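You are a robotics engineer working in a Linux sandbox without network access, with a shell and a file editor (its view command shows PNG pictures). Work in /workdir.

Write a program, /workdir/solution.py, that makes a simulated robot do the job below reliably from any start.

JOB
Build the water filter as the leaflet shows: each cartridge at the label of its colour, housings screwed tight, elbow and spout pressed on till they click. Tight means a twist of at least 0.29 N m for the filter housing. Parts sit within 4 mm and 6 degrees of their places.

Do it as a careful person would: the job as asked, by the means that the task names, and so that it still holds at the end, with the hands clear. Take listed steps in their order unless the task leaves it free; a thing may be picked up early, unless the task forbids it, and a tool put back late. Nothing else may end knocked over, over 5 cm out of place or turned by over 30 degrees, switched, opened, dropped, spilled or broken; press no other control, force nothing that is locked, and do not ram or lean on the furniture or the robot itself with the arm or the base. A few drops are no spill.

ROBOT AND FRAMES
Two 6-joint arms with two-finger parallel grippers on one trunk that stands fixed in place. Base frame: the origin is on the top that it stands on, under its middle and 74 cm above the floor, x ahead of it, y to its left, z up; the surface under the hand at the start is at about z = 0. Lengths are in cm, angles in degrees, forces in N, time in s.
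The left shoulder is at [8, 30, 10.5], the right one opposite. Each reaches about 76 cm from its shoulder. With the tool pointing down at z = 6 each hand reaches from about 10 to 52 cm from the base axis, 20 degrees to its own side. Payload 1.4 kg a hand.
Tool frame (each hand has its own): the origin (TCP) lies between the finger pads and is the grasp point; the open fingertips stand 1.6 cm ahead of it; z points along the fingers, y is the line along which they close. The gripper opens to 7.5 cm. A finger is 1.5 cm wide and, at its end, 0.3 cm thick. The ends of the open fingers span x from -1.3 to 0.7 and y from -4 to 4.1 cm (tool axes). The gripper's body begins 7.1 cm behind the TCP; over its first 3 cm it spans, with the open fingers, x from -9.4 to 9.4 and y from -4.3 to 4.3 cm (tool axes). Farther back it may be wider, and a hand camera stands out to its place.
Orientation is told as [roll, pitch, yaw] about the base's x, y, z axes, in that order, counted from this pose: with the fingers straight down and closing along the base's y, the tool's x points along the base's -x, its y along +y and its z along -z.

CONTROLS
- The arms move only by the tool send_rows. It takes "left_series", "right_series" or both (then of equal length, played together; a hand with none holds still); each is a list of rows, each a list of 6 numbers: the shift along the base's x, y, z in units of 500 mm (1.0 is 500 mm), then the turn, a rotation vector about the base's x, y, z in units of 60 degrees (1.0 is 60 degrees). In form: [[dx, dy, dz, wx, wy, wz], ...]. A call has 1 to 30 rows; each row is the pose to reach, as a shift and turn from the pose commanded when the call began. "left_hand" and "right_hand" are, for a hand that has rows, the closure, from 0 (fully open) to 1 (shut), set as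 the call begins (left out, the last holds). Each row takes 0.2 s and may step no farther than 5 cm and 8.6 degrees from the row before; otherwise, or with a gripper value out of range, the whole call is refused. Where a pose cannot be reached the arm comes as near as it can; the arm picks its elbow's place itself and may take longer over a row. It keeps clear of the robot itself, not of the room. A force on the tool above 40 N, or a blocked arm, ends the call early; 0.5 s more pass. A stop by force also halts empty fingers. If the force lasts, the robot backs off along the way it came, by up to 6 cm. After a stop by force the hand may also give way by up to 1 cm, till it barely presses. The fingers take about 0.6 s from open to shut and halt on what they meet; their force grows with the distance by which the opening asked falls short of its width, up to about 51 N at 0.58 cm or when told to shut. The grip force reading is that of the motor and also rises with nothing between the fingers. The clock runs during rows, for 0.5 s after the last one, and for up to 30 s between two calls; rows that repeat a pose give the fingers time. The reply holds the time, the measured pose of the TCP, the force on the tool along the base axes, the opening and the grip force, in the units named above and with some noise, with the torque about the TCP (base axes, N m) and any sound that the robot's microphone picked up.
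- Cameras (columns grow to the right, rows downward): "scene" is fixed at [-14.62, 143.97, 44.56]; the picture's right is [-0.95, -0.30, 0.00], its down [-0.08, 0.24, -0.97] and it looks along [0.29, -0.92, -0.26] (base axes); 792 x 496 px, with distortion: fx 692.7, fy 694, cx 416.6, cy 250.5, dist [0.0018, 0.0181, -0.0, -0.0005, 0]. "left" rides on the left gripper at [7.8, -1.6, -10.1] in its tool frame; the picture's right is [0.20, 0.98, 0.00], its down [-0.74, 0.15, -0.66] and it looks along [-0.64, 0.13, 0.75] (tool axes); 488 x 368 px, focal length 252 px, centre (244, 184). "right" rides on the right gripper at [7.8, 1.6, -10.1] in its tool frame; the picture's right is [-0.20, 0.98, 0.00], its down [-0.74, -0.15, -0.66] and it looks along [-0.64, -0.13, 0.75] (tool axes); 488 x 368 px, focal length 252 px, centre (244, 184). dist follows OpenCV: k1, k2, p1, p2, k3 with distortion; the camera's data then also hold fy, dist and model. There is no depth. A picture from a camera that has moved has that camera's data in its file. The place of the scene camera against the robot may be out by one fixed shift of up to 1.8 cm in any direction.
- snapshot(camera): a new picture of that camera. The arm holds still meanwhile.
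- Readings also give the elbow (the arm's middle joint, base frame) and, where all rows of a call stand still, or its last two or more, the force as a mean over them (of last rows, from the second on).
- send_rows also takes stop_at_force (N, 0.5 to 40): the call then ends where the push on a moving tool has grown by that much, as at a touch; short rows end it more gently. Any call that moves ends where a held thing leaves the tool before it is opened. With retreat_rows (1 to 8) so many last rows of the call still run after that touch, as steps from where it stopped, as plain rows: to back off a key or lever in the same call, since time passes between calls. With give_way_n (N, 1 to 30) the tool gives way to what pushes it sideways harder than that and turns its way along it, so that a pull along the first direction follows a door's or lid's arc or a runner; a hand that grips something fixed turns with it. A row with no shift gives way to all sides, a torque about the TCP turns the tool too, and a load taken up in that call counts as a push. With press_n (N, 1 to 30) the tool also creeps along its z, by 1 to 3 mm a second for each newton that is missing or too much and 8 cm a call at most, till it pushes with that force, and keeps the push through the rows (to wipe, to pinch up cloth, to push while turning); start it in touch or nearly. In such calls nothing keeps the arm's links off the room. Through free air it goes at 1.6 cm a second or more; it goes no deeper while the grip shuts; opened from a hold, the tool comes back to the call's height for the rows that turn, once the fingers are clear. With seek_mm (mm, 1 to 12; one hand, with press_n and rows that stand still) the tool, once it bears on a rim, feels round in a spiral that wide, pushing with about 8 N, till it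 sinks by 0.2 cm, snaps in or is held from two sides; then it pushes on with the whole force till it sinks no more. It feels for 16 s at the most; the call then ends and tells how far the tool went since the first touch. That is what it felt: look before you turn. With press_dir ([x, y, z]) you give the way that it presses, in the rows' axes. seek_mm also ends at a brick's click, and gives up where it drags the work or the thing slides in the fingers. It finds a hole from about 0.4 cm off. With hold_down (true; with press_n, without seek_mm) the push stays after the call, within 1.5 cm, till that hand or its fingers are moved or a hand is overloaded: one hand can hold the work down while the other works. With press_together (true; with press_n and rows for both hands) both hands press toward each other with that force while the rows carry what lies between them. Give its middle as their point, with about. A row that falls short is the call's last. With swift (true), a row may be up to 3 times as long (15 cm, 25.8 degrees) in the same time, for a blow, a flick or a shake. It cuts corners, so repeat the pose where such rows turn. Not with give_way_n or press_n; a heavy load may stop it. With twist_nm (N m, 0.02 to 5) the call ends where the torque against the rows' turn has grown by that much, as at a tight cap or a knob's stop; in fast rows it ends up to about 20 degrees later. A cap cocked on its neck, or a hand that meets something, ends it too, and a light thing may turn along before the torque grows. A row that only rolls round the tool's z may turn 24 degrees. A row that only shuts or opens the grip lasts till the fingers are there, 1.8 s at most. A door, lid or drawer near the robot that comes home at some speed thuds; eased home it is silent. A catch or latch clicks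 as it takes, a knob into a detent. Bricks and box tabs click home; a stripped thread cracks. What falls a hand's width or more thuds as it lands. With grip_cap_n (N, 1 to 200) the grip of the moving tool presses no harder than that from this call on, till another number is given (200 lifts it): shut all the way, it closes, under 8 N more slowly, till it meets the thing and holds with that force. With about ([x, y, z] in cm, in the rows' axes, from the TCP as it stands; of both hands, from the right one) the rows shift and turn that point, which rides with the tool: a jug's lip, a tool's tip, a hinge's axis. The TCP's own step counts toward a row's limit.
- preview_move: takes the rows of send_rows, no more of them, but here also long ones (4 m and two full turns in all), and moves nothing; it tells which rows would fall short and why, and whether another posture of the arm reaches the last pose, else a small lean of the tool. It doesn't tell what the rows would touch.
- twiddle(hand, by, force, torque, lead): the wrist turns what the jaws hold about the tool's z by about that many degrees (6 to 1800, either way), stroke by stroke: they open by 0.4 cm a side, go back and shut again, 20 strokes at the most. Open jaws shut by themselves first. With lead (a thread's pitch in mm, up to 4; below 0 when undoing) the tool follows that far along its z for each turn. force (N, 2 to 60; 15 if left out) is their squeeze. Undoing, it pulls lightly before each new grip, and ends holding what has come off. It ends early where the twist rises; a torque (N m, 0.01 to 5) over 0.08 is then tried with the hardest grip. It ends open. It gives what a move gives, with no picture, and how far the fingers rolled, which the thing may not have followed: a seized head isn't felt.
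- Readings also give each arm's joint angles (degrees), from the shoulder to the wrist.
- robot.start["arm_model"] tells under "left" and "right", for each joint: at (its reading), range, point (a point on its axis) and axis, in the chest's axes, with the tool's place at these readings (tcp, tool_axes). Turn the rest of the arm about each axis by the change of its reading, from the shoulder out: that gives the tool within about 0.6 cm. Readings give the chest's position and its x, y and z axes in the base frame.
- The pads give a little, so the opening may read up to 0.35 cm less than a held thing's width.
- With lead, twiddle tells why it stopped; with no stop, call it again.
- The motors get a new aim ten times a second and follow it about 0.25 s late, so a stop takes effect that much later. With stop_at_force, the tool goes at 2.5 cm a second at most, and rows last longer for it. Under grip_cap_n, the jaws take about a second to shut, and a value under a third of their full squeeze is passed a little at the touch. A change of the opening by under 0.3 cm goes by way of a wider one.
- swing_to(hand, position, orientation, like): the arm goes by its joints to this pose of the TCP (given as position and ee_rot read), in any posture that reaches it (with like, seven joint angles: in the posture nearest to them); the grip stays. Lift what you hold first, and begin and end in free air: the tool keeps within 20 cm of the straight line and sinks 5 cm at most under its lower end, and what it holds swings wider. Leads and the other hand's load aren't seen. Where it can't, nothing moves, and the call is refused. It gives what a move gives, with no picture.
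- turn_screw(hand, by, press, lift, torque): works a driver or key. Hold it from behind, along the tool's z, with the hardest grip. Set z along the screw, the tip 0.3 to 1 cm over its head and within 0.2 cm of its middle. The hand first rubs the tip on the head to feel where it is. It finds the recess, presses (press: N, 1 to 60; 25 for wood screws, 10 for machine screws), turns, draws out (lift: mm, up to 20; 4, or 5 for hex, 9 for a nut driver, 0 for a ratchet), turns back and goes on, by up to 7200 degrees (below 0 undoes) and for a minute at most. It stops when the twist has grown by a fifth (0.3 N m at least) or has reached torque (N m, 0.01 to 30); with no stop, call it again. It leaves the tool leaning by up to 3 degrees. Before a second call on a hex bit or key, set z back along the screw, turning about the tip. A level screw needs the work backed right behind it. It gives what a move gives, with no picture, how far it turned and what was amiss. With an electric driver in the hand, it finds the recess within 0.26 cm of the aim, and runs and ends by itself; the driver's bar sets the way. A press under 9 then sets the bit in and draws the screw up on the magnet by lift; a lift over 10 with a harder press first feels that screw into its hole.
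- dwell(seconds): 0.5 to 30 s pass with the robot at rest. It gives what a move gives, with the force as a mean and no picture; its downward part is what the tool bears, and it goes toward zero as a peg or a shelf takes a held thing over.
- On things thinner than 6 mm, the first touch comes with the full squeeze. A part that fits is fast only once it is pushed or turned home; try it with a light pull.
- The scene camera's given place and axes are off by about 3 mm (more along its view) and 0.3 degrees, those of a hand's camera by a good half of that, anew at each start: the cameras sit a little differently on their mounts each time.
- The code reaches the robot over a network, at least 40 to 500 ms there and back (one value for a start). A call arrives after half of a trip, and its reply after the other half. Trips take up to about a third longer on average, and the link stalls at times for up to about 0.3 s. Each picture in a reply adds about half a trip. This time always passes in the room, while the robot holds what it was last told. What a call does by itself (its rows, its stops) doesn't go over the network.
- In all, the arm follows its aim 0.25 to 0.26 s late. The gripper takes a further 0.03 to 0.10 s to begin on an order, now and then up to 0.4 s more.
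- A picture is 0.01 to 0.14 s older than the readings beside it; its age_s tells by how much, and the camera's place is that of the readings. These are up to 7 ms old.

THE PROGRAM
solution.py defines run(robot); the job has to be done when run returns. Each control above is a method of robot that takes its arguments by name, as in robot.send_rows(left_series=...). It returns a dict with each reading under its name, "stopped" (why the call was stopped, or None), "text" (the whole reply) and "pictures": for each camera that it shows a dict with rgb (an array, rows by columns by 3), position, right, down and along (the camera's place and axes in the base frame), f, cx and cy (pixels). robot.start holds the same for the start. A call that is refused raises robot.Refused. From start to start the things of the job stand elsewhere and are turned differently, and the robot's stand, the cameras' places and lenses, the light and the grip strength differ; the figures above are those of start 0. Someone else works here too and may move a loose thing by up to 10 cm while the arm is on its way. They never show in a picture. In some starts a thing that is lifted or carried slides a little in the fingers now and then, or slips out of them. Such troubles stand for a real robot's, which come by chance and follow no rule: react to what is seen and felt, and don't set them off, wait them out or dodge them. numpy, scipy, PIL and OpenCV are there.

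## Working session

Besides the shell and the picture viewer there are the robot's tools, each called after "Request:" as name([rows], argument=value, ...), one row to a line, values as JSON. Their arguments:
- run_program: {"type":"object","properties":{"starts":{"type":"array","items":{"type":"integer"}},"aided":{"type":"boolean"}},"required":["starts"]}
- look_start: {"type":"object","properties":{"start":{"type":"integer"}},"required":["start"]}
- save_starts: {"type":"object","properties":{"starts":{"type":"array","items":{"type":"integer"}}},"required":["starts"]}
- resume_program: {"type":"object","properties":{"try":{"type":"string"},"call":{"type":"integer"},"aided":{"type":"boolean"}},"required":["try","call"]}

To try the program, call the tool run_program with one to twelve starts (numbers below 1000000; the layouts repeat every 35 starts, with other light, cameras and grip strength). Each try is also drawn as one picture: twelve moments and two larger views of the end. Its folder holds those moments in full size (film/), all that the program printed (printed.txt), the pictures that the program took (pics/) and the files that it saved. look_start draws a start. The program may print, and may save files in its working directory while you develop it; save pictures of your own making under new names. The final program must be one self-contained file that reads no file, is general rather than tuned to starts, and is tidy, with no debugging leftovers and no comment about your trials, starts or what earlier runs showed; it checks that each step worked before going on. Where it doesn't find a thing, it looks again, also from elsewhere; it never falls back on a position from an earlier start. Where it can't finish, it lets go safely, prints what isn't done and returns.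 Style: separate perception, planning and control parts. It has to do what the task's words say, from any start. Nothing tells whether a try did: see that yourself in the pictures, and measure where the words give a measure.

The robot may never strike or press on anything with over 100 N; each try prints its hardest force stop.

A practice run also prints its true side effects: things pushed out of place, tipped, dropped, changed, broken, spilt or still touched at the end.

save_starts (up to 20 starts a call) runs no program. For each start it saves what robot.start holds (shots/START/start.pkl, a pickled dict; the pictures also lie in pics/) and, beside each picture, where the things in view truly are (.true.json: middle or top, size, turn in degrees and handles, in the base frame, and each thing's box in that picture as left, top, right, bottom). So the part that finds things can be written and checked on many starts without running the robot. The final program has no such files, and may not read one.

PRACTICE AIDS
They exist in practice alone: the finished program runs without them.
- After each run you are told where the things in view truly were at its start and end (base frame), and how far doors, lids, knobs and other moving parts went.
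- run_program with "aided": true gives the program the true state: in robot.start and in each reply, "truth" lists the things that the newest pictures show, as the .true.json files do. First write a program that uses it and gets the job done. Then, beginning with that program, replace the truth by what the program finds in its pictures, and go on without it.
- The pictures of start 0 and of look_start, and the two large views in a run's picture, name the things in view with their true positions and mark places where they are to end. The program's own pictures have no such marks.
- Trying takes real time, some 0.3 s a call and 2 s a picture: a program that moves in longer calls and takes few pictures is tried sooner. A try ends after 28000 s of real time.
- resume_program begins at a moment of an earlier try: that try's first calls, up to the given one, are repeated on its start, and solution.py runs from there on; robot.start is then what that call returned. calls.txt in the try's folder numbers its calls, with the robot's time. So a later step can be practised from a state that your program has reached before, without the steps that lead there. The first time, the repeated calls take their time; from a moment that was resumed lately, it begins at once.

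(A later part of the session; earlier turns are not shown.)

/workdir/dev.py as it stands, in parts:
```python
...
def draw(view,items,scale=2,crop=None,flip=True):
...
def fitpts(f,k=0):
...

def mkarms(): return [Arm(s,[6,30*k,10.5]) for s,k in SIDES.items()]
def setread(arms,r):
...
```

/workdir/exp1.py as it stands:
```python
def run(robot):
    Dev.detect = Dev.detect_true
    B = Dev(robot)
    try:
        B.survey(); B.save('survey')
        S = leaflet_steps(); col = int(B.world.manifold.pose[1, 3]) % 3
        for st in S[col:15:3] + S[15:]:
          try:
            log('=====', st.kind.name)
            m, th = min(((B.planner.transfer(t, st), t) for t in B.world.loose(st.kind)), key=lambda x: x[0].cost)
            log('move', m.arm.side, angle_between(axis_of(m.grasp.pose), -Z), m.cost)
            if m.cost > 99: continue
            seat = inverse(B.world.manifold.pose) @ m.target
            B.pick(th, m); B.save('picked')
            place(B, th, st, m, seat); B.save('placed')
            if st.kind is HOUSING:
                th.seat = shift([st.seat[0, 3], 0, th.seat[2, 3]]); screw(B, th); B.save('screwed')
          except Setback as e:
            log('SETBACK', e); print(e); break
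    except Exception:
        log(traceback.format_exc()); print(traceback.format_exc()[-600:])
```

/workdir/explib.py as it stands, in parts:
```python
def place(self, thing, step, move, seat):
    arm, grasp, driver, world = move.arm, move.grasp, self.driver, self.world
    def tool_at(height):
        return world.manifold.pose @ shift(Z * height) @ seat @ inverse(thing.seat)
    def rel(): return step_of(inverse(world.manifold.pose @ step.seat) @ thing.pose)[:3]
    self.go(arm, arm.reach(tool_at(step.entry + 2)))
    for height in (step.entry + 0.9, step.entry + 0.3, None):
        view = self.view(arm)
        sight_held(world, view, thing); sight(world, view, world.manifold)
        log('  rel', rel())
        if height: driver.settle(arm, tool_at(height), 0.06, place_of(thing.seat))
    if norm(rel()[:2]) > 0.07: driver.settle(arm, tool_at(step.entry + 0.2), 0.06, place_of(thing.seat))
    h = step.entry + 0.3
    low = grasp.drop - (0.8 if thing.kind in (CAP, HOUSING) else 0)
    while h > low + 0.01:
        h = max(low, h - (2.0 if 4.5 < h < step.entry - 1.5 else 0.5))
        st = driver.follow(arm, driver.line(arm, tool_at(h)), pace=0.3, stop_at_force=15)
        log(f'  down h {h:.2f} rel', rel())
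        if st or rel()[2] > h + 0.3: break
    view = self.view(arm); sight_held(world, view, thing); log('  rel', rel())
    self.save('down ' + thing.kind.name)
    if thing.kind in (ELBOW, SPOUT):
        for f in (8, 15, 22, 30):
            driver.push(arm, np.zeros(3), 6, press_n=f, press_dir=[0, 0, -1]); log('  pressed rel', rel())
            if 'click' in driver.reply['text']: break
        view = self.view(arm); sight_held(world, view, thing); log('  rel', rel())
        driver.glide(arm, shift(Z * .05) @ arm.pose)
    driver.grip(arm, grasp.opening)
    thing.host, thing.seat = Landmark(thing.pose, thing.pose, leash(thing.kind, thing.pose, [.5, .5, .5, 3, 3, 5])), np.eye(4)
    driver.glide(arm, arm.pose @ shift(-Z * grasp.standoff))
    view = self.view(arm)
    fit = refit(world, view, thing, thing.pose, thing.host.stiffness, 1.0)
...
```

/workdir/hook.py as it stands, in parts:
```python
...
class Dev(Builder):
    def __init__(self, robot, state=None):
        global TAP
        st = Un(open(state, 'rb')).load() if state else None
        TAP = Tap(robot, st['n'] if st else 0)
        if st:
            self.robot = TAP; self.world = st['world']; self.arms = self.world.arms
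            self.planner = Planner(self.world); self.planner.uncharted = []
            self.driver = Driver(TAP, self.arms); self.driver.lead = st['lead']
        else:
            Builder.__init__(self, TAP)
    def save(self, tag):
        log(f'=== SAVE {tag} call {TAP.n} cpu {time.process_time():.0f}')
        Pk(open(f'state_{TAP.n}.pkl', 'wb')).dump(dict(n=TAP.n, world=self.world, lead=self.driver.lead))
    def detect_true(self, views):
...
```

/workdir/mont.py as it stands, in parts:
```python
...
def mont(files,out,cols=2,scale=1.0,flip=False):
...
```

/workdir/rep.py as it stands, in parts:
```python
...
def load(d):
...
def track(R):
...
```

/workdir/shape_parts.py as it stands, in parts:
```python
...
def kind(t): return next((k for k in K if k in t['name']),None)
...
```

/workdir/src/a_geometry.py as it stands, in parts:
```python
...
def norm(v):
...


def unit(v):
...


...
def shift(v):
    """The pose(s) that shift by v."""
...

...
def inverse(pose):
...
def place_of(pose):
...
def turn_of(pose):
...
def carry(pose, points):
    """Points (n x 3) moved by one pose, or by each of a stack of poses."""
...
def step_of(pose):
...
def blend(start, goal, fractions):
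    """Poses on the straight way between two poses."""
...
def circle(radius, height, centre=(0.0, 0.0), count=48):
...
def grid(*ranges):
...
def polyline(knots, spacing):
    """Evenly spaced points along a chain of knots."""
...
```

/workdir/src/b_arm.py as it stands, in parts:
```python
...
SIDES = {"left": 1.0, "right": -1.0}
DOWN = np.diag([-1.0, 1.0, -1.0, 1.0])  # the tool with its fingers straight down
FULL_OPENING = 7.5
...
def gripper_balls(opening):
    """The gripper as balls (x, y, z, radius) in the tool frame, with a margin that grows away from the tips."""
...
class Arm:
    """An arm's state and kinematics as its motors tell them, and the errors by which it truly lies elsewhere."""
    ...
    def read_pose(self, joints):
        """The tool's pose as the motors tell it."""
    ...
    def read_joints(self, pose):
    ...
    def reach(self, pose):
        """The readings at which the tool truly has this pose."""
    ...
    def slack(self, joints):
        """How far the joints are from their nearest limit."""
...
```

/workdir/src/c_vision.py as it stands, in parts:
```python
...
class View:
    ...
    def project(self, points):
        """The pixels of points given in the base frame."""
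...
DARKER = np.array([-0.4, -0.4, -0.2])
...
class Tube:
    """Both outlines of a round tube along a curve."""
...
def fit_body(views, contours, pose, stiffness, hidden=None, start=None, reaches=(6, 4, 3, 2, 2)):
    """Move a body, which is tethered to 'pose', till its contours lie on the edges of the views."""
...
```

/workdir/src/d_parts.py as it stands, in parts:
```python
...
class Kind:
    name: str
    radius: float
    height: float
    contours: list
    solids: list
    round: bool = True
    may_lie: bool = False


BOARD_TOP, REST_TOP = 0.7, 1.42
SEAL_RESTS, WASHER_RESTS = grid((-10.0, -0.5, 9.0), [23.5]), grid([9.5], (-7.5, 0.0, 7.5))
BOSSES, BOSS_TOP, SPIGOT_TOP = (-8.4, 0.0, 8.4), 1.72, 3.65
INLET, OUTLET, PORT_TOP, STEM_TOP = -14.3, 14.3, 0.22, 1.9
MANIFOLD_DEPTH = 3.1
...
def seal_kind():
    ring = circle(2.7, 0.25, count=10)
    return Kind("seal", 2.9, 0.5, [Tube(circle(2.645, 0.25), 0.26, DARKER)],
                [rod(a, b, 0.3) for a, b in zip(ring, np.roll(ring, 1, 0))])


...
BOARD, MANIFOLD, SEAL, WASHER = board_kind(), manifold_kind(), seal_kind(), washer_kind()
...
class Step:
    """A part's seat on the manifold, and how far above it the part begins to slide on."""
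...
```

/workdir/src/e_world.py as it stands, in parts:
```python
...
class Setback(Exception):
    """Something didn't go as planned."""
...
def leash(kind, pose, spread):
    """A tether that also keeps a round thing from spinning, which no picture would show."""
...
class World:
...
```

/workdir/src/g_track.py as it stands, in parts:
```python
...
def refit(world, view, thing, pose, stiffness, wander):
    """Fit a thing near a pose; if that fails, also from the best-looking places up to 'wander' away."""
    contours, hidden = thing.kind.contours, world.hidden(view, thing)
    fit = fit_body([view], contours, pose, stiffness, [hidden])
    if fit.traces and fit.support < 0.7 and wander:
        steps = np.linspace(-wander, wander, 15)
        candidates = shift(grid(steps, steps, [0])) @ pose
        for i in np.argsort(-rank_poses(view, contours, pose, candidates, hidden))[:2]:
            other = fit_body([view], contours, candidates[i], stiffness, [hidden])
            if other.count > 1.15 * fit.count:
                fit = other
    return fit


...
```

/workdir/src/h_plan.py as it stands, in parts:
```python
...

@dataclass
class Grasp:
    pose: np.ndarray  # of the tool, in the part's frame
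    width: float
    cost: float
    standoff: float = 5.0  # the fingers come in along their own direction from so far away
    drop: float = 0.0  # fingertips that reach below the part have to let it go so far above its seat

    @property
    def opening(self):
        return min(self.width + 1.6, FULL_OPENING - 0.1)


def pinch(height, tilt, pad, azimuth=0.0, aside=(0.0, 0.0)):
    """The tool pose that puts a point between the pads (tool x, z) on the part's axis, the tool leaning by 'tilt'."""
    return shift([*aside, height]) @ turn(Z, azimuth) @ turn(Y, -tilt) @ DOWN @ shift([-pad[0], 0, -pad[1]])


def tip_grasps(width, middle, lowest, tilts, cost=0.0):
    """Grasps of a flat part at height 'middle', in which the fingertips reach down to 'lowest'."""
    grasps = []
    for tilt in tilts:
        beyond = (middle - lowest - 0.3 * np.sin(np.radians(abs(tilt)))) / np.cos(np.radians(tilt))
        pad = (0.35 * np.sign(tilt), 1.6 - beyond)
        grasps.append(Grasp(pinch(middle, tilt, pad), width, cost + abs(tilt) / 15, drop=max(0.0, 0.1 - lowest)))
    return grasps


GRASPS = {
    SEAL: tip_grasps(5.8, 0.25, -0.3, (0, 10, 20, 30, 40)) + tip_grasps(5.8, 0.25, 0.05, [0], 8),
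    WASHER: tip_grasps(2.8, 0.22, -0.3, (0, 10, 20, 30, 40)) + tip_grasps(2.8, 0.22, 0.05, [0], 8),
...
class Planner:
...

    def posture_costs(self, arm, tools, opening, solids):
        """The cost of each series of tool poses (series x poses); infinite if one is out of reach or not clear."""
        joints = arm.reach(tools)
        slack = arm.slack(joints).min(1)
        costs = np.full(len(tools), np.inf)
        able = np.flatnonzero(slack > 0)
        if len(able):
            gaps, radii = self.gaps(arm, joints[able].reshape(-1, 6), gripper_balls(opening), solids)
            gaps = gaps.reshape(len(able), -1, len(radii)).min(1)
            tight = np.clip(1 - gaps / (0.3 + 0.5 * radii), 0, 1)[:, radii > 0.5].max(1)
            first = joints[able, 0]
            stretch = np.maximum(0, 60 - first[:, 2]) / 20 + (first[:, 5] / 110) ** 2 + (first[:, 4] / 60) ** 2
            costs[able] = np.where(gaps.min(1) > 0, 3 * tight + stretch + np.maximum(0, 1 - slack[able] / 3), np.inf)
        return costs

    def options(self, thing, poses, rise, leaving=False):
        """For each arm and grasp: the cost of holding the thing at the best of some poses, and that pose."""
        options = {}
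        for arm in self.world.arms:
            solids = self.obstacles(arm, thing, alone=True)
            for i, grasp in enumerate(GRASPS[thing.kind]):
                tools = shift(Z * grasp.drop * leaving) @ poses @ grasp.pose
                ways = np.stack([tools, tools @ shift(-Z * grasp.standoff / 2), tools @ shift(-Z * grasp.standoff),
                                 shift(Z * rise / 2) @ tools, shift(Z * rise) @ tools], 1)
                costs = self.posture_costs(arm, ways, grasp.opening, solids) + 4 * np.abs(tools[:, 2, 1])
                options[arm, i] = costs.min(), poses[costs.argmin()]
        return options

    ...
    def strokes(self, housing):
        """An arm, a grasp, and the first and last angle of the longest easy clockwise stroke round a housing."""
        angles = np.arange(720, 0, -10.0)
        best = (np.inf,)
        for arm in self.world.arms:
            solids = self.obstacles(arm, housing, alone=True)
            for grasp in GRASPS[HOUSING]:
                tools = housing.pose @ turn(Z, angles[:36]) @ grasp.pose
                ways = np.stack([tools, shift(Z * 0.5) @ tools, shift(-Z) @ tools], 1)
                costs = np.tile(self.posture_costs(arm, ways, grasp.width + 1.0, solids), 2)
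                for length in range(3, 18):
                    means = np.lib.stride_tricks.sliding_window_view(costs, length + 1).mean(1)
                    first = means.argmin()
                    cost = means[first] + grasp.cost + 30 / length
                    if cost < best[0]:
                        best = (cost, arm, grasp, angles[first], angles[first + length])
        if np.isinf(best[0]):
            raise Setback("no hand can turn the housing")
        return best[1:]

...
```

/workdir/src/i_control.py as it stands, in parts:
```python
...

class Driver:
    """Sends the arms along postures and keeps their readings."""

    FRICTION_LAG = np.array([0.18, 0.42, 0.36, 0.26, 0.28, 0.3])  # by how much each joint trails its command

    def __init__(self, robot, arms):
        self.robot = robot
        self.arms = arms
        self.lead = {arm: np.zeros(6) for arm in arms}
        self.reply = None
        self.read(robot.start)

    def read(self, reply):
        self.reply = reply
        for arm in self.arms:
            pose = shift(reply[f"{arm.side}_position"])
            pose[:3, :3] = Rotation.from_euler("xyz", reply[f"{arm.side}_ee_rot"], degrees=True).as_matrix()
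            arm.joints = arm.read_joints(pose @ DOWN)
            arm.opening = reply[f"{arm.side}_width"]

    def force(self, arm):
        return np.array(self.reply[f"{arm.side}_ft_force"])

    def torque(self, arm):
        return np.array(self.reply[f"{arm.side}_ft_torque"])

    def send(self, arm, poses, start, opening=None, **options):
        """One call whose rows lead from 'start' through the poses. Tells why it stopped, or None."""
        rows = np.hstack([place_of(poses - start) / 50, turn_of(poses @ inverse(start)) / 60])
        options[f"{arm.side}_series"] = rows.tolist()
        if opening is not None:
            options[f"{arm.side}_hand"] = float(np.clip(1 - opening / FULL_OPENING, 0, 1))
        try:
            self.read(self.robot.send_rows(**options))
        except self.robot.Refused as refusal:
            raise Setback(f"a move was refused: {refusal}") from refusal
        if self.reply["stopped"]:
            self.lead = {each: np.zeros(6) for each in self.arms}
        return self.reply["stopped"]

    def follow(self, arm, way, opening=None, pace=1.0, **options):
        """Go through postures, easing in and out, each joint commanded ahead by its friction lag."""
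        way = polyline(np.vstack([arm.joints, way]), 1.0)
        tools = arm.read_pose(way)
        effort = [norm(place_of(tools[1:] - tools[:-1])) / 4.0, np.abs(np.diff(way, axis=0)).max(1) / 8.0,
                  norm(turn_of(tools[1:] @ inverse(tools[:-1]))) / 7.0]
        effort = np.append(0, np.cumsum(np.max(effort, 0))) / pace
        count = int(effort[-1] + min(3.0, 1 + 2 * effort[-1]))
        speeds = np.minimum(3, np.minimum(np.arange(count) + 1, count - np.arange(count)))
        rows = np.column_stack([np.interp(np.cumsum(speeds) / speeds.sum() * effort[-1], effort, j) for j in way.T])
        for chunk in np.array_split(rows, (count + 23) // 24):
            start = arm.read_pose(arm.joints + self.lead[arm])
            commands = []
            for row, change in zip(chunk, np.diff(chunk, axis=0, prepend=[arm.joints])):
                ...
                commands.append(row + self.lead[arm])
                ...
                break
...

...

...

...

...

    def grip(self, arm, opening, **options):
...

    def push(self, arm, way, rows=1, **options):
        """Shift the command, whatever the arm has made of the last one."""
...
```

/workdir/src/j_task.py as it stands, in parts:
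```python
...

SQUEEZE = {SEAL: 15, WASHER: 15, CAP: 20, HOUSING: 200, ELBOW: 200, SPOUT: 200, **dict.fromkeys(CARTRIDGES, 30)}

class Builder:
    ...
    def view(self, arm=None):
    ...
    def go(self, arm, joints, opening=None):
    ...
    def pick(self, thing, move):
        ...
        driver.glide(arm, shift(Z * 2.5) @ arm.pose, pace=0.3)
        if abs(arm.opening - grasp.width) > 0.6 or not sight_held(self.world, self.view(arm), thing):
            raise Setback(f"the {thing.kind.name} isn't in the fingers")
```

```bash
cd /workdir && d=$(ls -d runs/008*); echo $d; cut -c1-170 $d/log.txt | sed 's/ T \[[^]]*\]//'; python mont.py v/a.png 3 1.1 1 $(ls $d/pics/*left.png | tail -5)
```

```text
runs/008_start8
#45 t91 send l n3 {'grip_cap_n': 1, 'left_hand': 1.0} [25.89, 39.39, 2.78] F [0.5, -0.1, 1.6] w 4.86 1.4 
#46 t93 send l n5  [25.88, 39.4, 2.78] F [0.7, 0.7, 1.0] w 3.73 2.5 
#47 t95 send l n5  [26.13, 39.37, 4.83] F [-1.0, 0.3, -1.7] w 3.18 1.3 
#48 t98 send l n10  [26.16, 39.4, 4.87] F [-0.9, 1.1, -0.9] w 3.18 2.3 
#49 snap left
1 {'name': 'housing seal', 'centre': [25.7, 39.6, 3.7], 'size': [5.8, 5.8, 0.5], 'yaw': -89.0, 'tilt': 0, 'foot_top_z': [3.4, 4.0]}
#50 t100 send l n5  [25.95, 39.47, 2.8] F [0.9, -1.3, 0.5] w 3.18 2.4 
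#51 t102 send l n3 {'left_hand': 0.09333333333333338} [25.92, 39.47, 2.78] F [0.2, -0.5, 1.7] w 6.77 0.1 
#52 t102 send l n1  [25.96, 39.29, 2.77] F [-1.7, -0.8, -1.2] w 6.77 0.1 
#53 t103 send l n1  [26.2, 39.62, 2.95] F [1.0, 0.1, -1.8] w 6.77 0.0 
#54 t104 send l n1  [25.88, 39.33, 2.95] F [3.6, 1.1, 0.6] w 6.77 0.0 
#55 t105 send l n1  [25.92, 39.4, 2.7] F [-2.5, -2.1, 0.0] w 6.77 0.0 
#56 t106 send l n1  [26.21, 39.45, 2.88] F [0.1, 0.8, -2.4] w 6.77 0.2 
#57 t109 send l n3 {'grip_cap_n': 2, 'left_hand': 1.0} [26.32, 39.56, 3.07] F [2.1, 0.9, 0.4] w 3.77 2.1 
#58 t111 send l n5  [26.34, 39.52, 3.07] F [0.4, 0.7, -0.3] w 3.22 2.3 
#59 t112 send l n5  [25.77, 39.37, 4.71] F [0.6, -1.0, -1.3] w 3.22 1.7 
#60 t115 send l n10  [25.79, 39.39, 4.72] F [0.4, -0.5, -1.6] w 3.22 1.9 
#61 snap left
2 {'name': 'housing seal', 'centre': [25.0, 39.5, 3.3], 'size': [5.8, 5.8, 0.5], 'yaw': -90.0, 'tilt': 1, 'foot_top_z': [3.0, 3.7]}
#62 t117 send l n5  [26.12, 39.4, 3.04] F [1.3, -0.4, 3.5] w 3.22 1.7 
#63 t119 send l n3 {'left_hand': 0.09333333333333338} [26.13, 39.39, 3.02] F [0.4, 0.6, 0.8] w 6.81 0.2 
#64 t120 send l n1  [25.9, 39.46, 2.73] F [-0.2, -0.2, 1.2] w 6.81 0.1 
#65 t121 send l n1  [25.92, 39.31, 2.93] F [-1.5, -1.4, 0.1] w 6.81 0.0 
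#66 t122 send l n1  [26.2, 39.61, 2.82] F [1.7, 0.7, 0.5] w 6.81 0.1 
#67 t123 send l n1  [25.97, 39.32, 2.87] F [1.6, 1.8, 0.9] w 6.81 0.0 
#68 t126 send l n3 {'grip_cap_n': 3, 'left_hand': 1.0} [25.83, 39.28, 2.8] F [1.5, 0.9, 0.7] w 3.01 3.3 
#69 t128 send l n5  [25.83, 39.28, 2.8] F [0.6, 1.0, 0.6] w 3.01 3.2 
#70 t130 send l n4  [26.05, 39.49, 4.78] F [1.2, 0.4, -1.9] w 3.01 3.4 
#71 t133 send l n10  [26.06, 39.49, 4.8] F [0.7, -0.3, -1.1] w 3.01 3.1 
#72 snap left
3 {'name': 'housing seal', 'centre': [25.6, 39.6, 3.7], 'size': [5.8, 5.8, 0.5], 'yaw': -91.0, 'tilt': 1, 'foot_top_z': [3.4, 3.9]}
#73 t135 send l n4  [26.07, 39.47, 2.94] F [0.6, 0.1, 0.9] w 3.0 3.0 
#74 t136 send l n3 {'left_hand': 0.09333333333333338} [26.04, 39.44, 2.92] F [0.0, -1.0, 2.3] w 6.83 0.1 
#75 t140 send l n3 {'grip_cap_n': 5, 'left_hand': 1.0} [26.05, 39.35, 2.73] F [1.3, 0.7, 1.2] w 2.82 6.2 
#76 t142 send l n5  [26.05, 39.35, 2.73] F [1.8, 0.2, 1.0] w 2.82 5.7 
#77 t144 send l n5  [25.99, 39.37, 5.01] F [0.3, -1.4, -1.4] w 2.82 5.6 
#78 t147 send l n10  [26.01, 39.38, 5.02] F [0.1, 1.2, -1.4] w 2.82 5.3 
#79 snap left
5 {'name': 'housing seal', 'centre': [25.6, 39.6, 3.9], 'size': [5.8, 5.8, 0.5], 'yaw': -91.0, 'tilt': 0, 'foot_top_z': [3.7, 4.2]}
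#80 t149 send l n5  [25.96, 39.51, 2.96] F [0.7, -0.1, 0.8] w 2.82 5.9 
#81 t151 send l n3 {'left_hand': 0.09333333333333338} [25.91, 39.51, 2.89] F [-0.1, -0.8, 1.0] w 6.81 0.0 
#82 t152 send l n1  [26.06, 39.39, 2.78] F [-1.1, 0.3, 0.1] w 6.81 0.1 
#83 t156 send l n3 {'grip_cap_n': 7, 'left_hand': 1.0} [26.07, 39.33, 2.77] F [-1.9, -0.3, 0.8] w 2.83 5.2 
#84 t158 send l n5  [26.07, 39.33, 2.77] F [-1.8, 0.2, 1.6] w 2.83 5.6 
#85 t159 send l n5  [26.02, 39.48, 4.84] F [1.1, -0.4, -1.5] w 2.83 5.5 
#86 t162 send l n10  [26.04, 39.5, 4.86] F [-0.1, -1.3, -2.5] w 2.83 5.1 
#87 snap left
7 {'name': 'housing seal', 'centre': [25.6, 39.6, 3.7], 'size': [5.8, 5.8, 0.5], 'yaw': -91.0, 'tilt': 0, 'foot_top_z': [3.5, 4.0]}
#88 t164 send l n5  [25.98, 39.41, 2.92] F [0.4, -0.5, 1.5] w 2.83 4.9 
#89 t166 send l n3 {'left_hand': 0.09333333333333338} [25.93, 39.4, 2.88] F [0.4, 0.1, 1.3] w 6.81 0.1 
```

View /workdir/v/a.png

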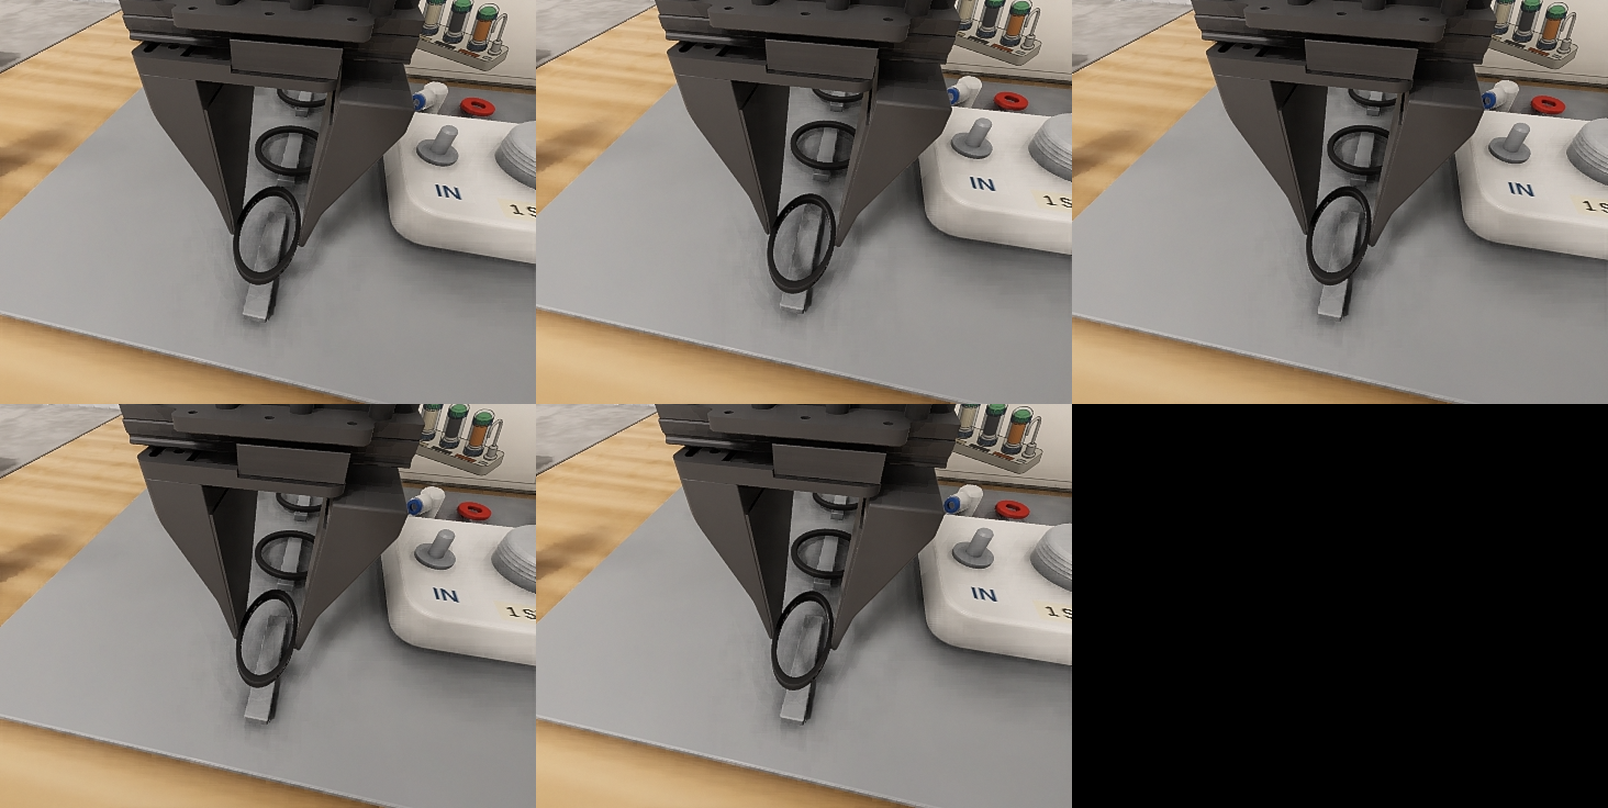

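```bash
cd /workdir && cat > fr.py <<'E'
from rep import *
from scipy.optimize import minimize
def data(ds):
    S=[]
    for d in ds:
        T=track(load(d))
        for s in SIDES:
            t=[x for x in T if x[1]==s]
            if len(t)>12: S.append((d+s,np.array([x[3] for x in t]),np.array([x[4] for x in t]),np.array([x[2] for x in t])))
    return S
def sim(C,Q,F,q0,g):
    b=0; res=[]; dq=np.linspace(-1,1,801); 
    for k in range(1,len(C)):
        lag=C[k-1]-Q[k-1]-b; d=(C[k]-C[k-1])+dq*1.5; s=np.sign(d)
        new=F*s+(lag-F*s)*np.exp(-abs(d)/q0)
        p=d[np.argmin(abs(Q[k-1]+d+new+b-C[k])+1e-3*abs(d))]
        r=Q[k]-Q[k-1]-p; res.append(r); b-=g*np.clip(r,-.5,.5)
    return np.array(res)
S=data(sys.argv[1:])
for j in range(6):
    o=[]
    for n,C,Q,N in S:
        best=min((np.sqrt(np.mean(sim(C[:,j],Q[:,j],F,q0,.2).clip(-.6,.6)**2)),F,q0) for F in (.1,.2,.3,.4,.5) for q0 in (.05,.1,.2,.4))
        o.append('%.3f F%.1f q%.2f'%best)
    print(j+1,' | '.join(o))
E
python fr.py runs/007_start{19,12,9,8} runs/006_start12
```

```text
1 0.120 F0.2 q0.10 | 0.099 F0.2 q0.20 | 0.120 F0.2 q0.10 | 0.223 F0.1 q0.10 | 0.205 F0.1 q0.10
2 0.146 F0.4 q0.05 | 0.152 F0.4 q0.05 | 0.127 F0.4 q0.05 | 0.190 F0.3 q0.05 | 0.316 F0.3 q0.20
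3 0.168 F0.5 q0.05 | 0.183 F0.5 q0.05 | 0.174 F0.4 q0.05 | 0.184 F0.4 q0.05 | 0.206 F0.4 q0.20
4 0.163 F0.3 q0.10 | 0.158 F0.4 q0.10 | 0.150 F0.3 q0.10 | 0.159 F0.2 q0.05 | 0.289 F0.1 q0.40
5 0.126 F0.3 q0.10 | 0.141 F0.2 q0.05 | 0.136 F0.4 q0.20 | 0.220 F0.4 q0.20 | 0.211 F0.2 q0.05
6 0.157 F0.2 q0.05 | 0.141 F0.3 q0.05 | 0.162 F0.3 q0.05 | 0.252 F0.2 q0.40 | 0.279 F0.1 q0.20
```

```bash
cd /workdir && sed -i '/^S=data/,$d' fr.py && python - <<'E'
from fr import *
S=data([f'runs/007_start{s}' for s in (19,12,9)])
P=[(.2,.12),(.4,.05),(.45,.05),(.3,.1),(.3,.1),(.25,.05)]
R=np.vstack([np.array([sim(C[:,j],Q[:,j],*P[j],.05) for j in range(6)]).T for n,C,Q,N in S])
print(np.corrcoef(R.T)); print(R.std(0), [round(np.corrcoef(R[1:,j],R[:-1,j])[0,1],2) for j in range(6)])
n,C,Q,N=S[0]
for k in range(1,32): print(N[k],np.array([C[k,0]-C[k-1,0],Q[k,0]-Q[k-1,0],C[k,0]-Q[k,0]]),np.array([C[k,3]-C[k-1,3],Q[k,3]-Q[k-1,3],C[k,3]-Q[k,3]]),np.array([C[k,4]-C[k-1,4],Q[k,4]-Q[k-1,4],C[k,4]-Q[k,4]]))
E
```

```text
[[ 1.   -0.01 -0.07  0.02 -0.55  0.44]
 [-0.01  1.   -0.64  0.58  0.03 -0.03]
 [-0.07 -0.64  1.   -0.74  0.02 -0.02]
 [ 0.02  0.58 -0.74  1.   -0.03 -0.01]
 [-0.55  0.03  0.02 -0.03  1.   -0.38]
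 [ 0.44 -0.03 -0.02 -0.01 -0.38  1.  ]]
[0.11 0.14 0.17 0.15 0.13 0.15] [np.float64(0.02), np.float64(0.11), np.float64(0.09), np.float64(0.06), np.float64(-0.04), np.float64(0.01)]
4 [-0.12 -0.26 -0.16] [-3.37 -3.23 -0.4 ] [0.77 0.49 0.21]
1 [ 0.06  0.1  -0.21] [-0.36 -0.36 -0.4 ] [-0.79 -0.57 -0.01]
1 [-0.13 -0.2  -0.14] [ 0.01 -0.06 -0.33] [0.9  0.67 0.22]
1 [0.45 0.17 0.14] [ 0.24 -0.06 -0.03] [-0.89 -0.33 -0.35]
5 [ 0.   -0.06  0.2 ] [ 0.   -0.   -0.03] [ 0.    0.12 -0.47]
5 [10.16  9.7   0.67] [11.02 10.62  0.38] [7.96 7.48 0.01]
4 [0.47 0.81 0.32] [-3.9  -2.97 -0.56] [-0.36 -0.16 -0.19]
3 [-0.75 -0.2  -0.22] [-1.54 -1.72 -0.38] [0.35 0.11 0.05]
3 [-0.18 -0.26 -0.15] [0.7  0.26 0.07] [-0.09 -0.04 -0.01]
3 [0.3  0.13 0.02] [-0.31  0.07 -0.31] [ 0.04  0.05 -0.02]
4 [-10.21  -9.9   -0.29] [-3.19 -3.31 -0.2 ] [-1.31 -1.39  0.06]
4 [-0.1  -0.19 -0.2 ] [-2.95 -2.81 -0.34] [1.11 0.92 0.25]
6 [ 0.06 -0.09 -0.05] [-0.06 -0.18 -0.21] [-0.9  -0.43 -0.22]
6 [0.41 0.32 0.05] [0.49 0.24 0.03] [0.35 0.07 0.06]
6 [-0.57 -0.34 -0.18] [-0.49 -0.59  0.14] [0.06 0.06 0.06]
4 [-5.98 -6.08 -0.07] [11.53 11.17  0.5 ] [-5.35 -4.79 -0.51]
4 [0.5  0.18 0.25] [-4.14 -3.28 -0.37] [-0.28 -0.58 -0.21]
1 [-0.3  -0.05 -0.  ] [-1.18 -1.08 -0.47] [0.87 0.32 0.35]
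1 [-0.1  -0.16  0.06] [-0.1  -0.12 -0.44] [-0.    0.06  0.29]
1 [0.44 0.16 0.34] [ 0.1  -0.05 -0.29] [-0.23 -0.    0.06]
4 [8.44 8.42 0.36] [ 0.98  0.71 -0.02] [3.82 3.62 0.25]
4 [0.03 0.37 0.03] [-4.09 -3.65 -0.46] [0.01 0.01 0.25]
3 [-0.03 -0.01  0.02] [0.92 0.21 0.25] [-0.43 -0.12 -0.07]
3 [ 0.02 -0.11  0.15] [0.19 0.43 0.01] [ 0.04 -0.03  0.  ]
3 [0.13 0.16 0.12] [-0.77 -0.67 -0.08] [ 0.14 -0.06  0.2 ]
5 [0.   0.   0.12] [ 0.    0.   -0.08] [0.  0.  0.2]
4 [-6.5  -6.14 -0.25] [2.78 2.19 0.51] [-2.28 -1.97 -0.11]
4 [ 0.05 -0.19 -0.01] [-3.85 -2.86 -0.48] [ 0.24  0.22 -0.09]
6 [ 0.9   0.9  -0.02] [-1.57 -1.86 -0.19] [-0.48 -0.37 -0.2 ]
6 [-0.69 -0.65 -0.06] [0.81 0.13 0.49] [0.29 0.05 0.04]
6 [0.68 0.18 0.43] [0.16 0.47 0.18] [0.1  0.11 0.03]
```

```bash
cd /workdir
python - <<'E'
s=open('src/i_control.py').read()
a=s.index('class Driver'); 
s=s[:a]+'''class Driver:
    """Sends the arms along postures and keeps their readings."""

    FRICTION_LAG = np.array([0.18, 0.4, 0.42, 0.28, 0.28, 0.25])  # by how much each joint trails its command

    def __init__(self, robot, arms):
        self.robot = robot
        self.arms = arms
        self.reply = None
        self.read(robot.start)
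        self.command = {arm: arm.read_pose(arm.joints) for arm in arms}
        self.lag = {arm: np.zeros(6) for arm in arms}
        self.droop = {arm: np.zeros(6) for arm in arms}

    def read(self, reply):
        self.reply = reply
        for arm in self.arms:
            pose = shift(reply[f"{arm.side}_position"])
            pose[:3, :3] = Rotation.from_euler("xyz", reply[f"{arm.side}_ee_rot"], degrees=True).as_matrix()
            arm.joints = arm.read_joints(pose @ DOWN)
            arm.opening = reply[f"{arm.side}_width"]

    def force(self, arm):
        return np.array(self.reply[f"{arm.side}_ft_force"])

    def torque(self, arm):
        return np.array(self.reply[f"{arm.side}_ft_torque"])

    def send(self, arm, poses, opening=None, **options):
        """One call that commands these poses. Tells why it stopped, or None."""
        start = self.command[arm]
        rows = np.hstack([place_of(poses - start) / 50, turn_of(poses @ inverse(start)) / 60])
        options[f"{arm.side}_series"] = rows.round(6).tolist()
        if opening is not None:
            options[f"{arm.side}_hand"] = float(np.clip(1 - opening / FULL_OPENING, 0, 1))
        try:
            self.read(self.robot.send_rows(**options))
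        except self.robot.Refused as refusal:
            raise Setback(f"a move was refused: {refusal}") from refusal
        self.command[arm] = poses[-1]
        if self.reply["stopped"] or "press_n" in options:
            self.command[arm] = arm.read_pose(arm.joints)
        return self.reply["stopped"]

    def lag_after(self, lag, change):
        full = self.FRICTION_LAG * np.sign(change)
        return full + (lag - full) * np.exp(-np.abs(change) / 0.15)

    def follow(self, arm, way, opening=None, pace=1.0, **options):
        """Go through postures, easing in and out, each joint commanded ahead by its lag and droop."""
        way = polyline(np.vstack([arm.joints, way]), 1.0)
        tools = arm.read_pose(way)
        effort = [norm(place_of(tools[1:] - tools[:-1])) / 4.0, np.abs(np.diff(way, axis=0)).max(1) / 8.0,
                  norm(turn_of(tools[1:] @ inverse(tools[:-1]))) / 7.0]
        effort = np.append(0, np.cumsum(np.max(effort, 0))) / pace
        count = int(effort[-1] + min(3.0, 2 + effort[-1]))
        speeds = np.minimum(3, np.minimum(np.arange(count) + 1, count - np.arange(count)))
        rows = np.column_stack([np.interp(np.cumsum(speeds) / speeds.sum() * effort[-1], effort, j) for j in way.T])
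        for chunk in np.array_split(rows, (count + 23) // 24):
            commands = []
            for row, change in zip(chunk, np.diff(chunk, axis=0, prepend=[arm.joints])):
                self.lag[arm] = self.lag_after(self.lag[arm], change)
                commands.append(row + self.lag[arm] + self.droop[arm])
            if self.send(arm, arm.read_pose(np.array(commands)), opening, **options):
                break
        return self.reply["stopped"]

    def travel(self, arm, way, opening=None, pace=1.0):
        """Follow postures through free air, and learn the arm's droop from where it comes to rest."""
        if self.follow(arm, way, opening, pace):
            raise Setback(f"the {arm.side} arm was stopped: {self.reply['stopped']}")
        miss = way[-1] - arm.joints
        self.droop[arm] = np.clip(self.droop[arm] + miss * np.clip(np.abs(miss).max() / 2, 0.25, 0.8), -2.5, 2.5)

    @staticmethod
    def line(arm, goal):
        """The postures on the straight way to a tool pose."""
        way = arm.reach(blend(arm.pose, goal, np.linspace(0.1, 1, 10)))
        if arm.slack(way).min() < -6:
            raise Setback("a pose is out of reach")
        return way.clip(Arm.LOW - 1.2, Arm.HIGH + 1.2)

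    def glide(self, arm, goal, opening=None, pace=0.5):
        self.travel(arm, self.line(arm, goal), opening, pace)

    def settle(self, arm, goal, tolerance=0.1, point=(0, 0, 0)):
        """Go to a tool pose, again and again till a point of the tool is within a tolerance; height counts half."""
        for _ in range(5):
            if norm((carry(arm.pose, [point]) - carry(goal, [point]))[0] * [1, 1, 0.5]) < tolerance:
                break
            self.glide(arm, goal, pace=0.3)

    def stay(self, arm, opening=None, rows=3, **options):
        """A call whose rows stand still."""
        return self.send(arm, np.tile(self.command[arm], (rows, 1, 1)), opening, **options)
'''
open('src/i_control.py','w').write(s)
import re
for f in ('src/j_task.py','explib.py'):
    s=open(f).read().replace('.grip(','.stay(').replace('driver.push(arm, np.zeros(3), 6,','driver.stay(arm, None, 6,'); open(f,'w').write(s)
s=open('hook.py').read()
s=s.replace("self.driver.lead = st['lead']","self.driver.__dict__.update(st.get('drv', {}))").replace("lead=self.driver.lead","drv={k: getattr(self.driver, k) for k in ('command', 'lag', 'droop')}")
open('hook.py','w').write(s)
E
python - <<'E'
from rep import *
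R=load('runs/008_start8'); A=mkarms(); ims=[]
for i,(n,k,r) in enumerate(R):
    if n=='send_rows': setread(A,r)
    if n=='snapshot':
        p=dict(r['pictures']['left']); p['rgb']=cv2.imdecode(p['rgb'],1); v=World(A).view(p,A[0]); w=A[0].opening
        P=A[0].pose@shift([0,0,1.3])@DOWN; res=[]
        for a,b in grid(np.arange(2.5,3.3,.05),np.arange(1.,1.7,.05)):
            f=fit_body([v],[Tube(circle(1,.25)*[a,b,1],.22,DARKER)],P,leash(SEAL,P,[.5,.3,.08,1,2,3])); res.append((f.count,a,b,f))
        c,a,b,f=max(res,key=lambda x:x[0]); print(w,c,f.support,a,b,step_of(inverse(P)@f.pose)); ims.append(draw(v,fitpts(f),4,60))
mont(ims,'v/a.png',3)
E
```

```text
3.18 52.72561126856304 0.73230015650782 2.6999999999999993 1.5000000000000004 [ 0.01  0.01 -0.    0.45  3.06  0.  ]
3.22 51.97710395981788 0.675027324153479 2.799999999999999 1.5000000000000004 [-0.39 -0.04 -0.04 -0.    7.17 -0.01]
3.01 51.32633629295688 0.7031004971637929 2.5999999999999996 1.4000000000000004 [-0.05  0.01  0.04  0.03 -0.09 -0.  ]
2.82 50.10609591318095 0.726175303089579 2.6499999999999995 1.3500000000000003 [ 0.06  0.04  0.   -0.01  1.24 -0.  ]
2.83 48.795652149186466 0.6970807449883781 2.6499999999999995 1.3500000000000003 [-0.06  0.03 -0.    0.05  1.55 -0.  ]
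```

View /workdir/v/a.png

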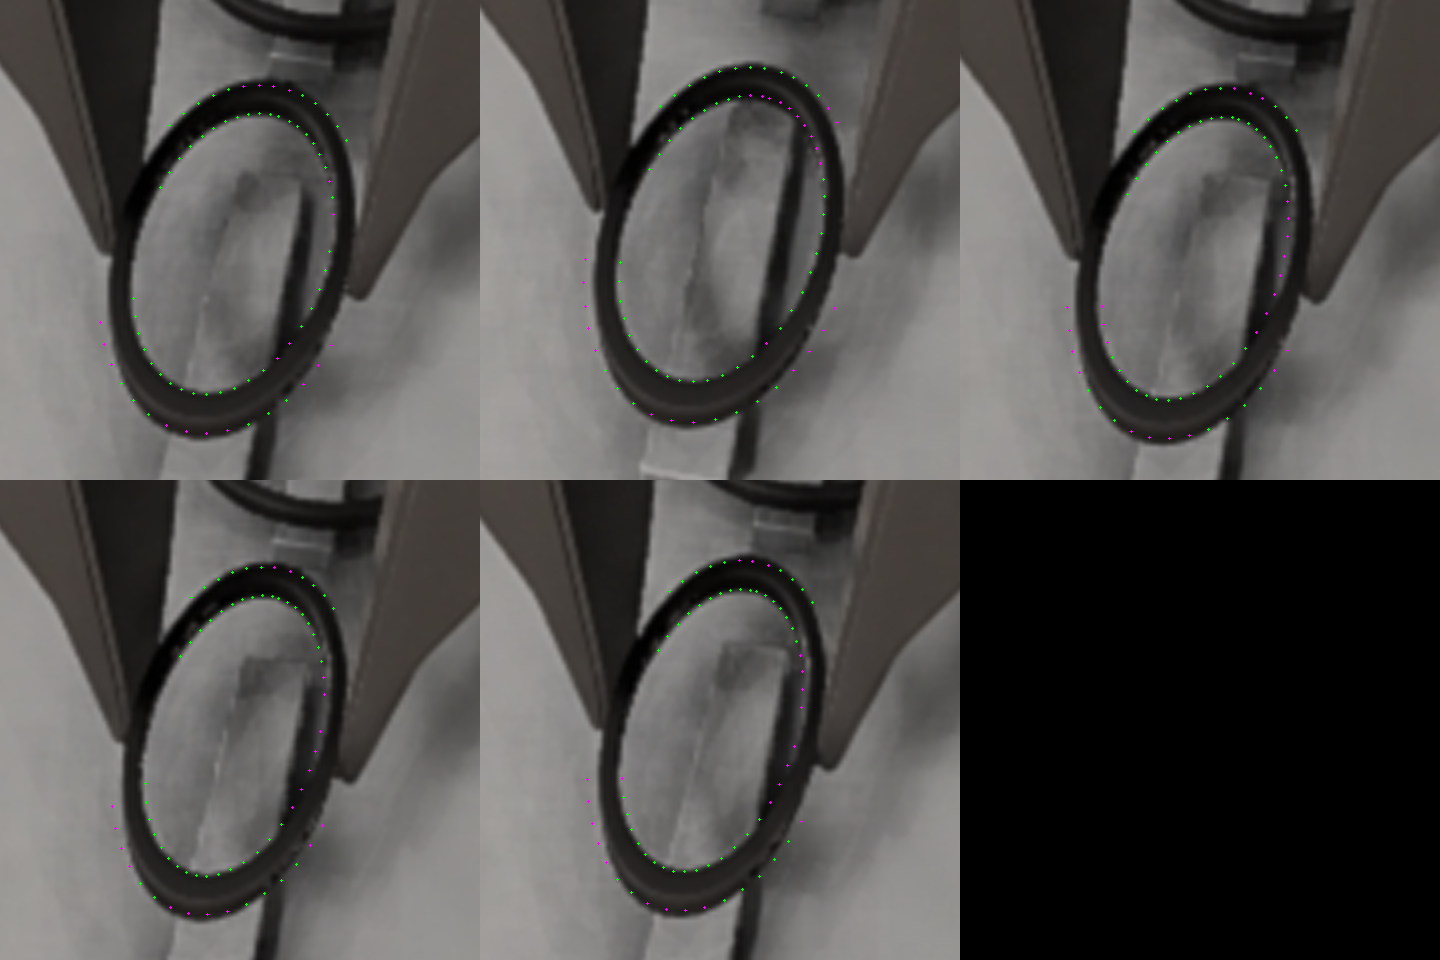

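```bash
cd /workdir && python - <<'E'
def sub(f,*pairs):
    s=open(f).read()
    for a,b in zip(pairs[::2],pairs[1::2]):
        assert a in s,(f,a); s=s.replace(a,b)
    open(f,'w').write(s)
open('sub.py','w').write('''def sub(f,*pairs):
    s=open(f).read()
    for a,b in zip(pairs[::2],pairs[1::2]):
        assert a in s,(f,a); s=s.replace(a,b)
    open(f,'w').write(s)
def cut(f,a,b,new):
    s=open(f).read(); i=s.index(a); j=s.index(b,i+1) if b else len(s)
    open(f,'w').write(s[:i]+new+s[j:])
''')
sub('src/c_vision.py','''@dataclass
class Rim:''','''@dataclass
class Squeezed:
    """The contour of a soft body that is pressed to a share of its width along y."""
    contour: Tube
    share: float
    contrast: np.ndarray = None
    weight: float = 1.0
    behind: tuple = ()

    def sample(self, view, pose):
        points, out = self.contour.sample(view, pose * [1, self.share, 1, 1])
        points = points * [1, self.share, 1]
        normals = unit(np.gradient(view.project(carry(pose, points)), axis=0)[:, ::-1] * [1, -1])
        return points, normals * np.sign(np.sum(normals * out, 1))[:, None]


@dataclass
class Rim:''')
sub('src/d_parts.py','''    may_lie: bool = False
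''','''    may_lie: bool = False
    squeezed: float = 1.0  # the share of its width that it keeps between the fingers

    @property
    def held_contours(self):
        return self.contours if self.squeezed == 1 else [Squeezed(c, self.squeezed, c.contrast) for c in self.contours]
''','np.roll(ring, 1, 0))])','np.roll(ring, 1, 0))], squeezed=0.5)')
sub('src/g_track.py','''    contours, hidden = thing.kind.contours, world.hidden(view, thing)
''','''    contours = thing.kind.held_contours if isinstance(thing.host, Arm) else thing.kind.contours
    hidden = world.hidden(view, thing)
''')
sub('src/h_plan.py','def tip_grasps(width, middle, lowest, tilts, cost=0.0):','def tip_grasps(width, middle, lowest, tilts, cost=0.0, over=0.0):','drop=max(0.0, 0.1 - lowest)','drop=over + max(0.0, 0.1 - lowest)',
'SEAL: tip_grasps(5.8, 0.25, -0.3, (0, 10, 20, 30, 40)) + tip_grasps(5.8, 0.25, 0.05, [0], 8)','SEAL: tip_grasps(5.8, 0.25, -0.3, (0, 10, 20, 30, 40), 0, BOSS_TOP) + tip_grasps(5.8, 0.25, 0.05, [0], 8, BOSS_TOP)',
'def posture_costs(self, arm, tools, opening, solids):','def posture_costs(self, arm, tools, hand, solids):','.reshape(-1, 6), gripper_balls(opening), solids)','.reshape(-1, 6), hand, solids)',
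'                costs = self.posture_costs(arm, ways, grasp.opening, solids)','''                hand = np.vstack([gripper_balls(grasp.opening), gripper_balls(grasp.width * thing.kind.squeezed - 0.8)])
                costs = self.posture_costs(arm, ways, hand, solids)''','ways, grasp.width + 1.0, solids','ways, gripper_balls(grasp.width + 1), solids')
sub('src/j_task.py','SEAL: 15,','SEAL: 5,','arm.opening - grasp.width)','arm.opening - grasp.width * thing.kind.squeezed)')
sub('explib.py','''    self.go(arm, arm.reach(tool_at(step.entry + 2)))''','''    step = Step(step.kind, step.seat, max(step.entry, grasp.drop - .1))
    self.go(arm, arm.reach(tool_at(step.entry + 2)))''','0.06, place_of','0.08, place_of','> 0.07','> 0.1')
sub('exp1.py','S[col:15:3] + S[15:]','S[:3] + S[3 + col:15:3] + S[15:]')
E
python build.py truthlib.py hook.py explib.py exp1.py
```

```text
(no output)
```

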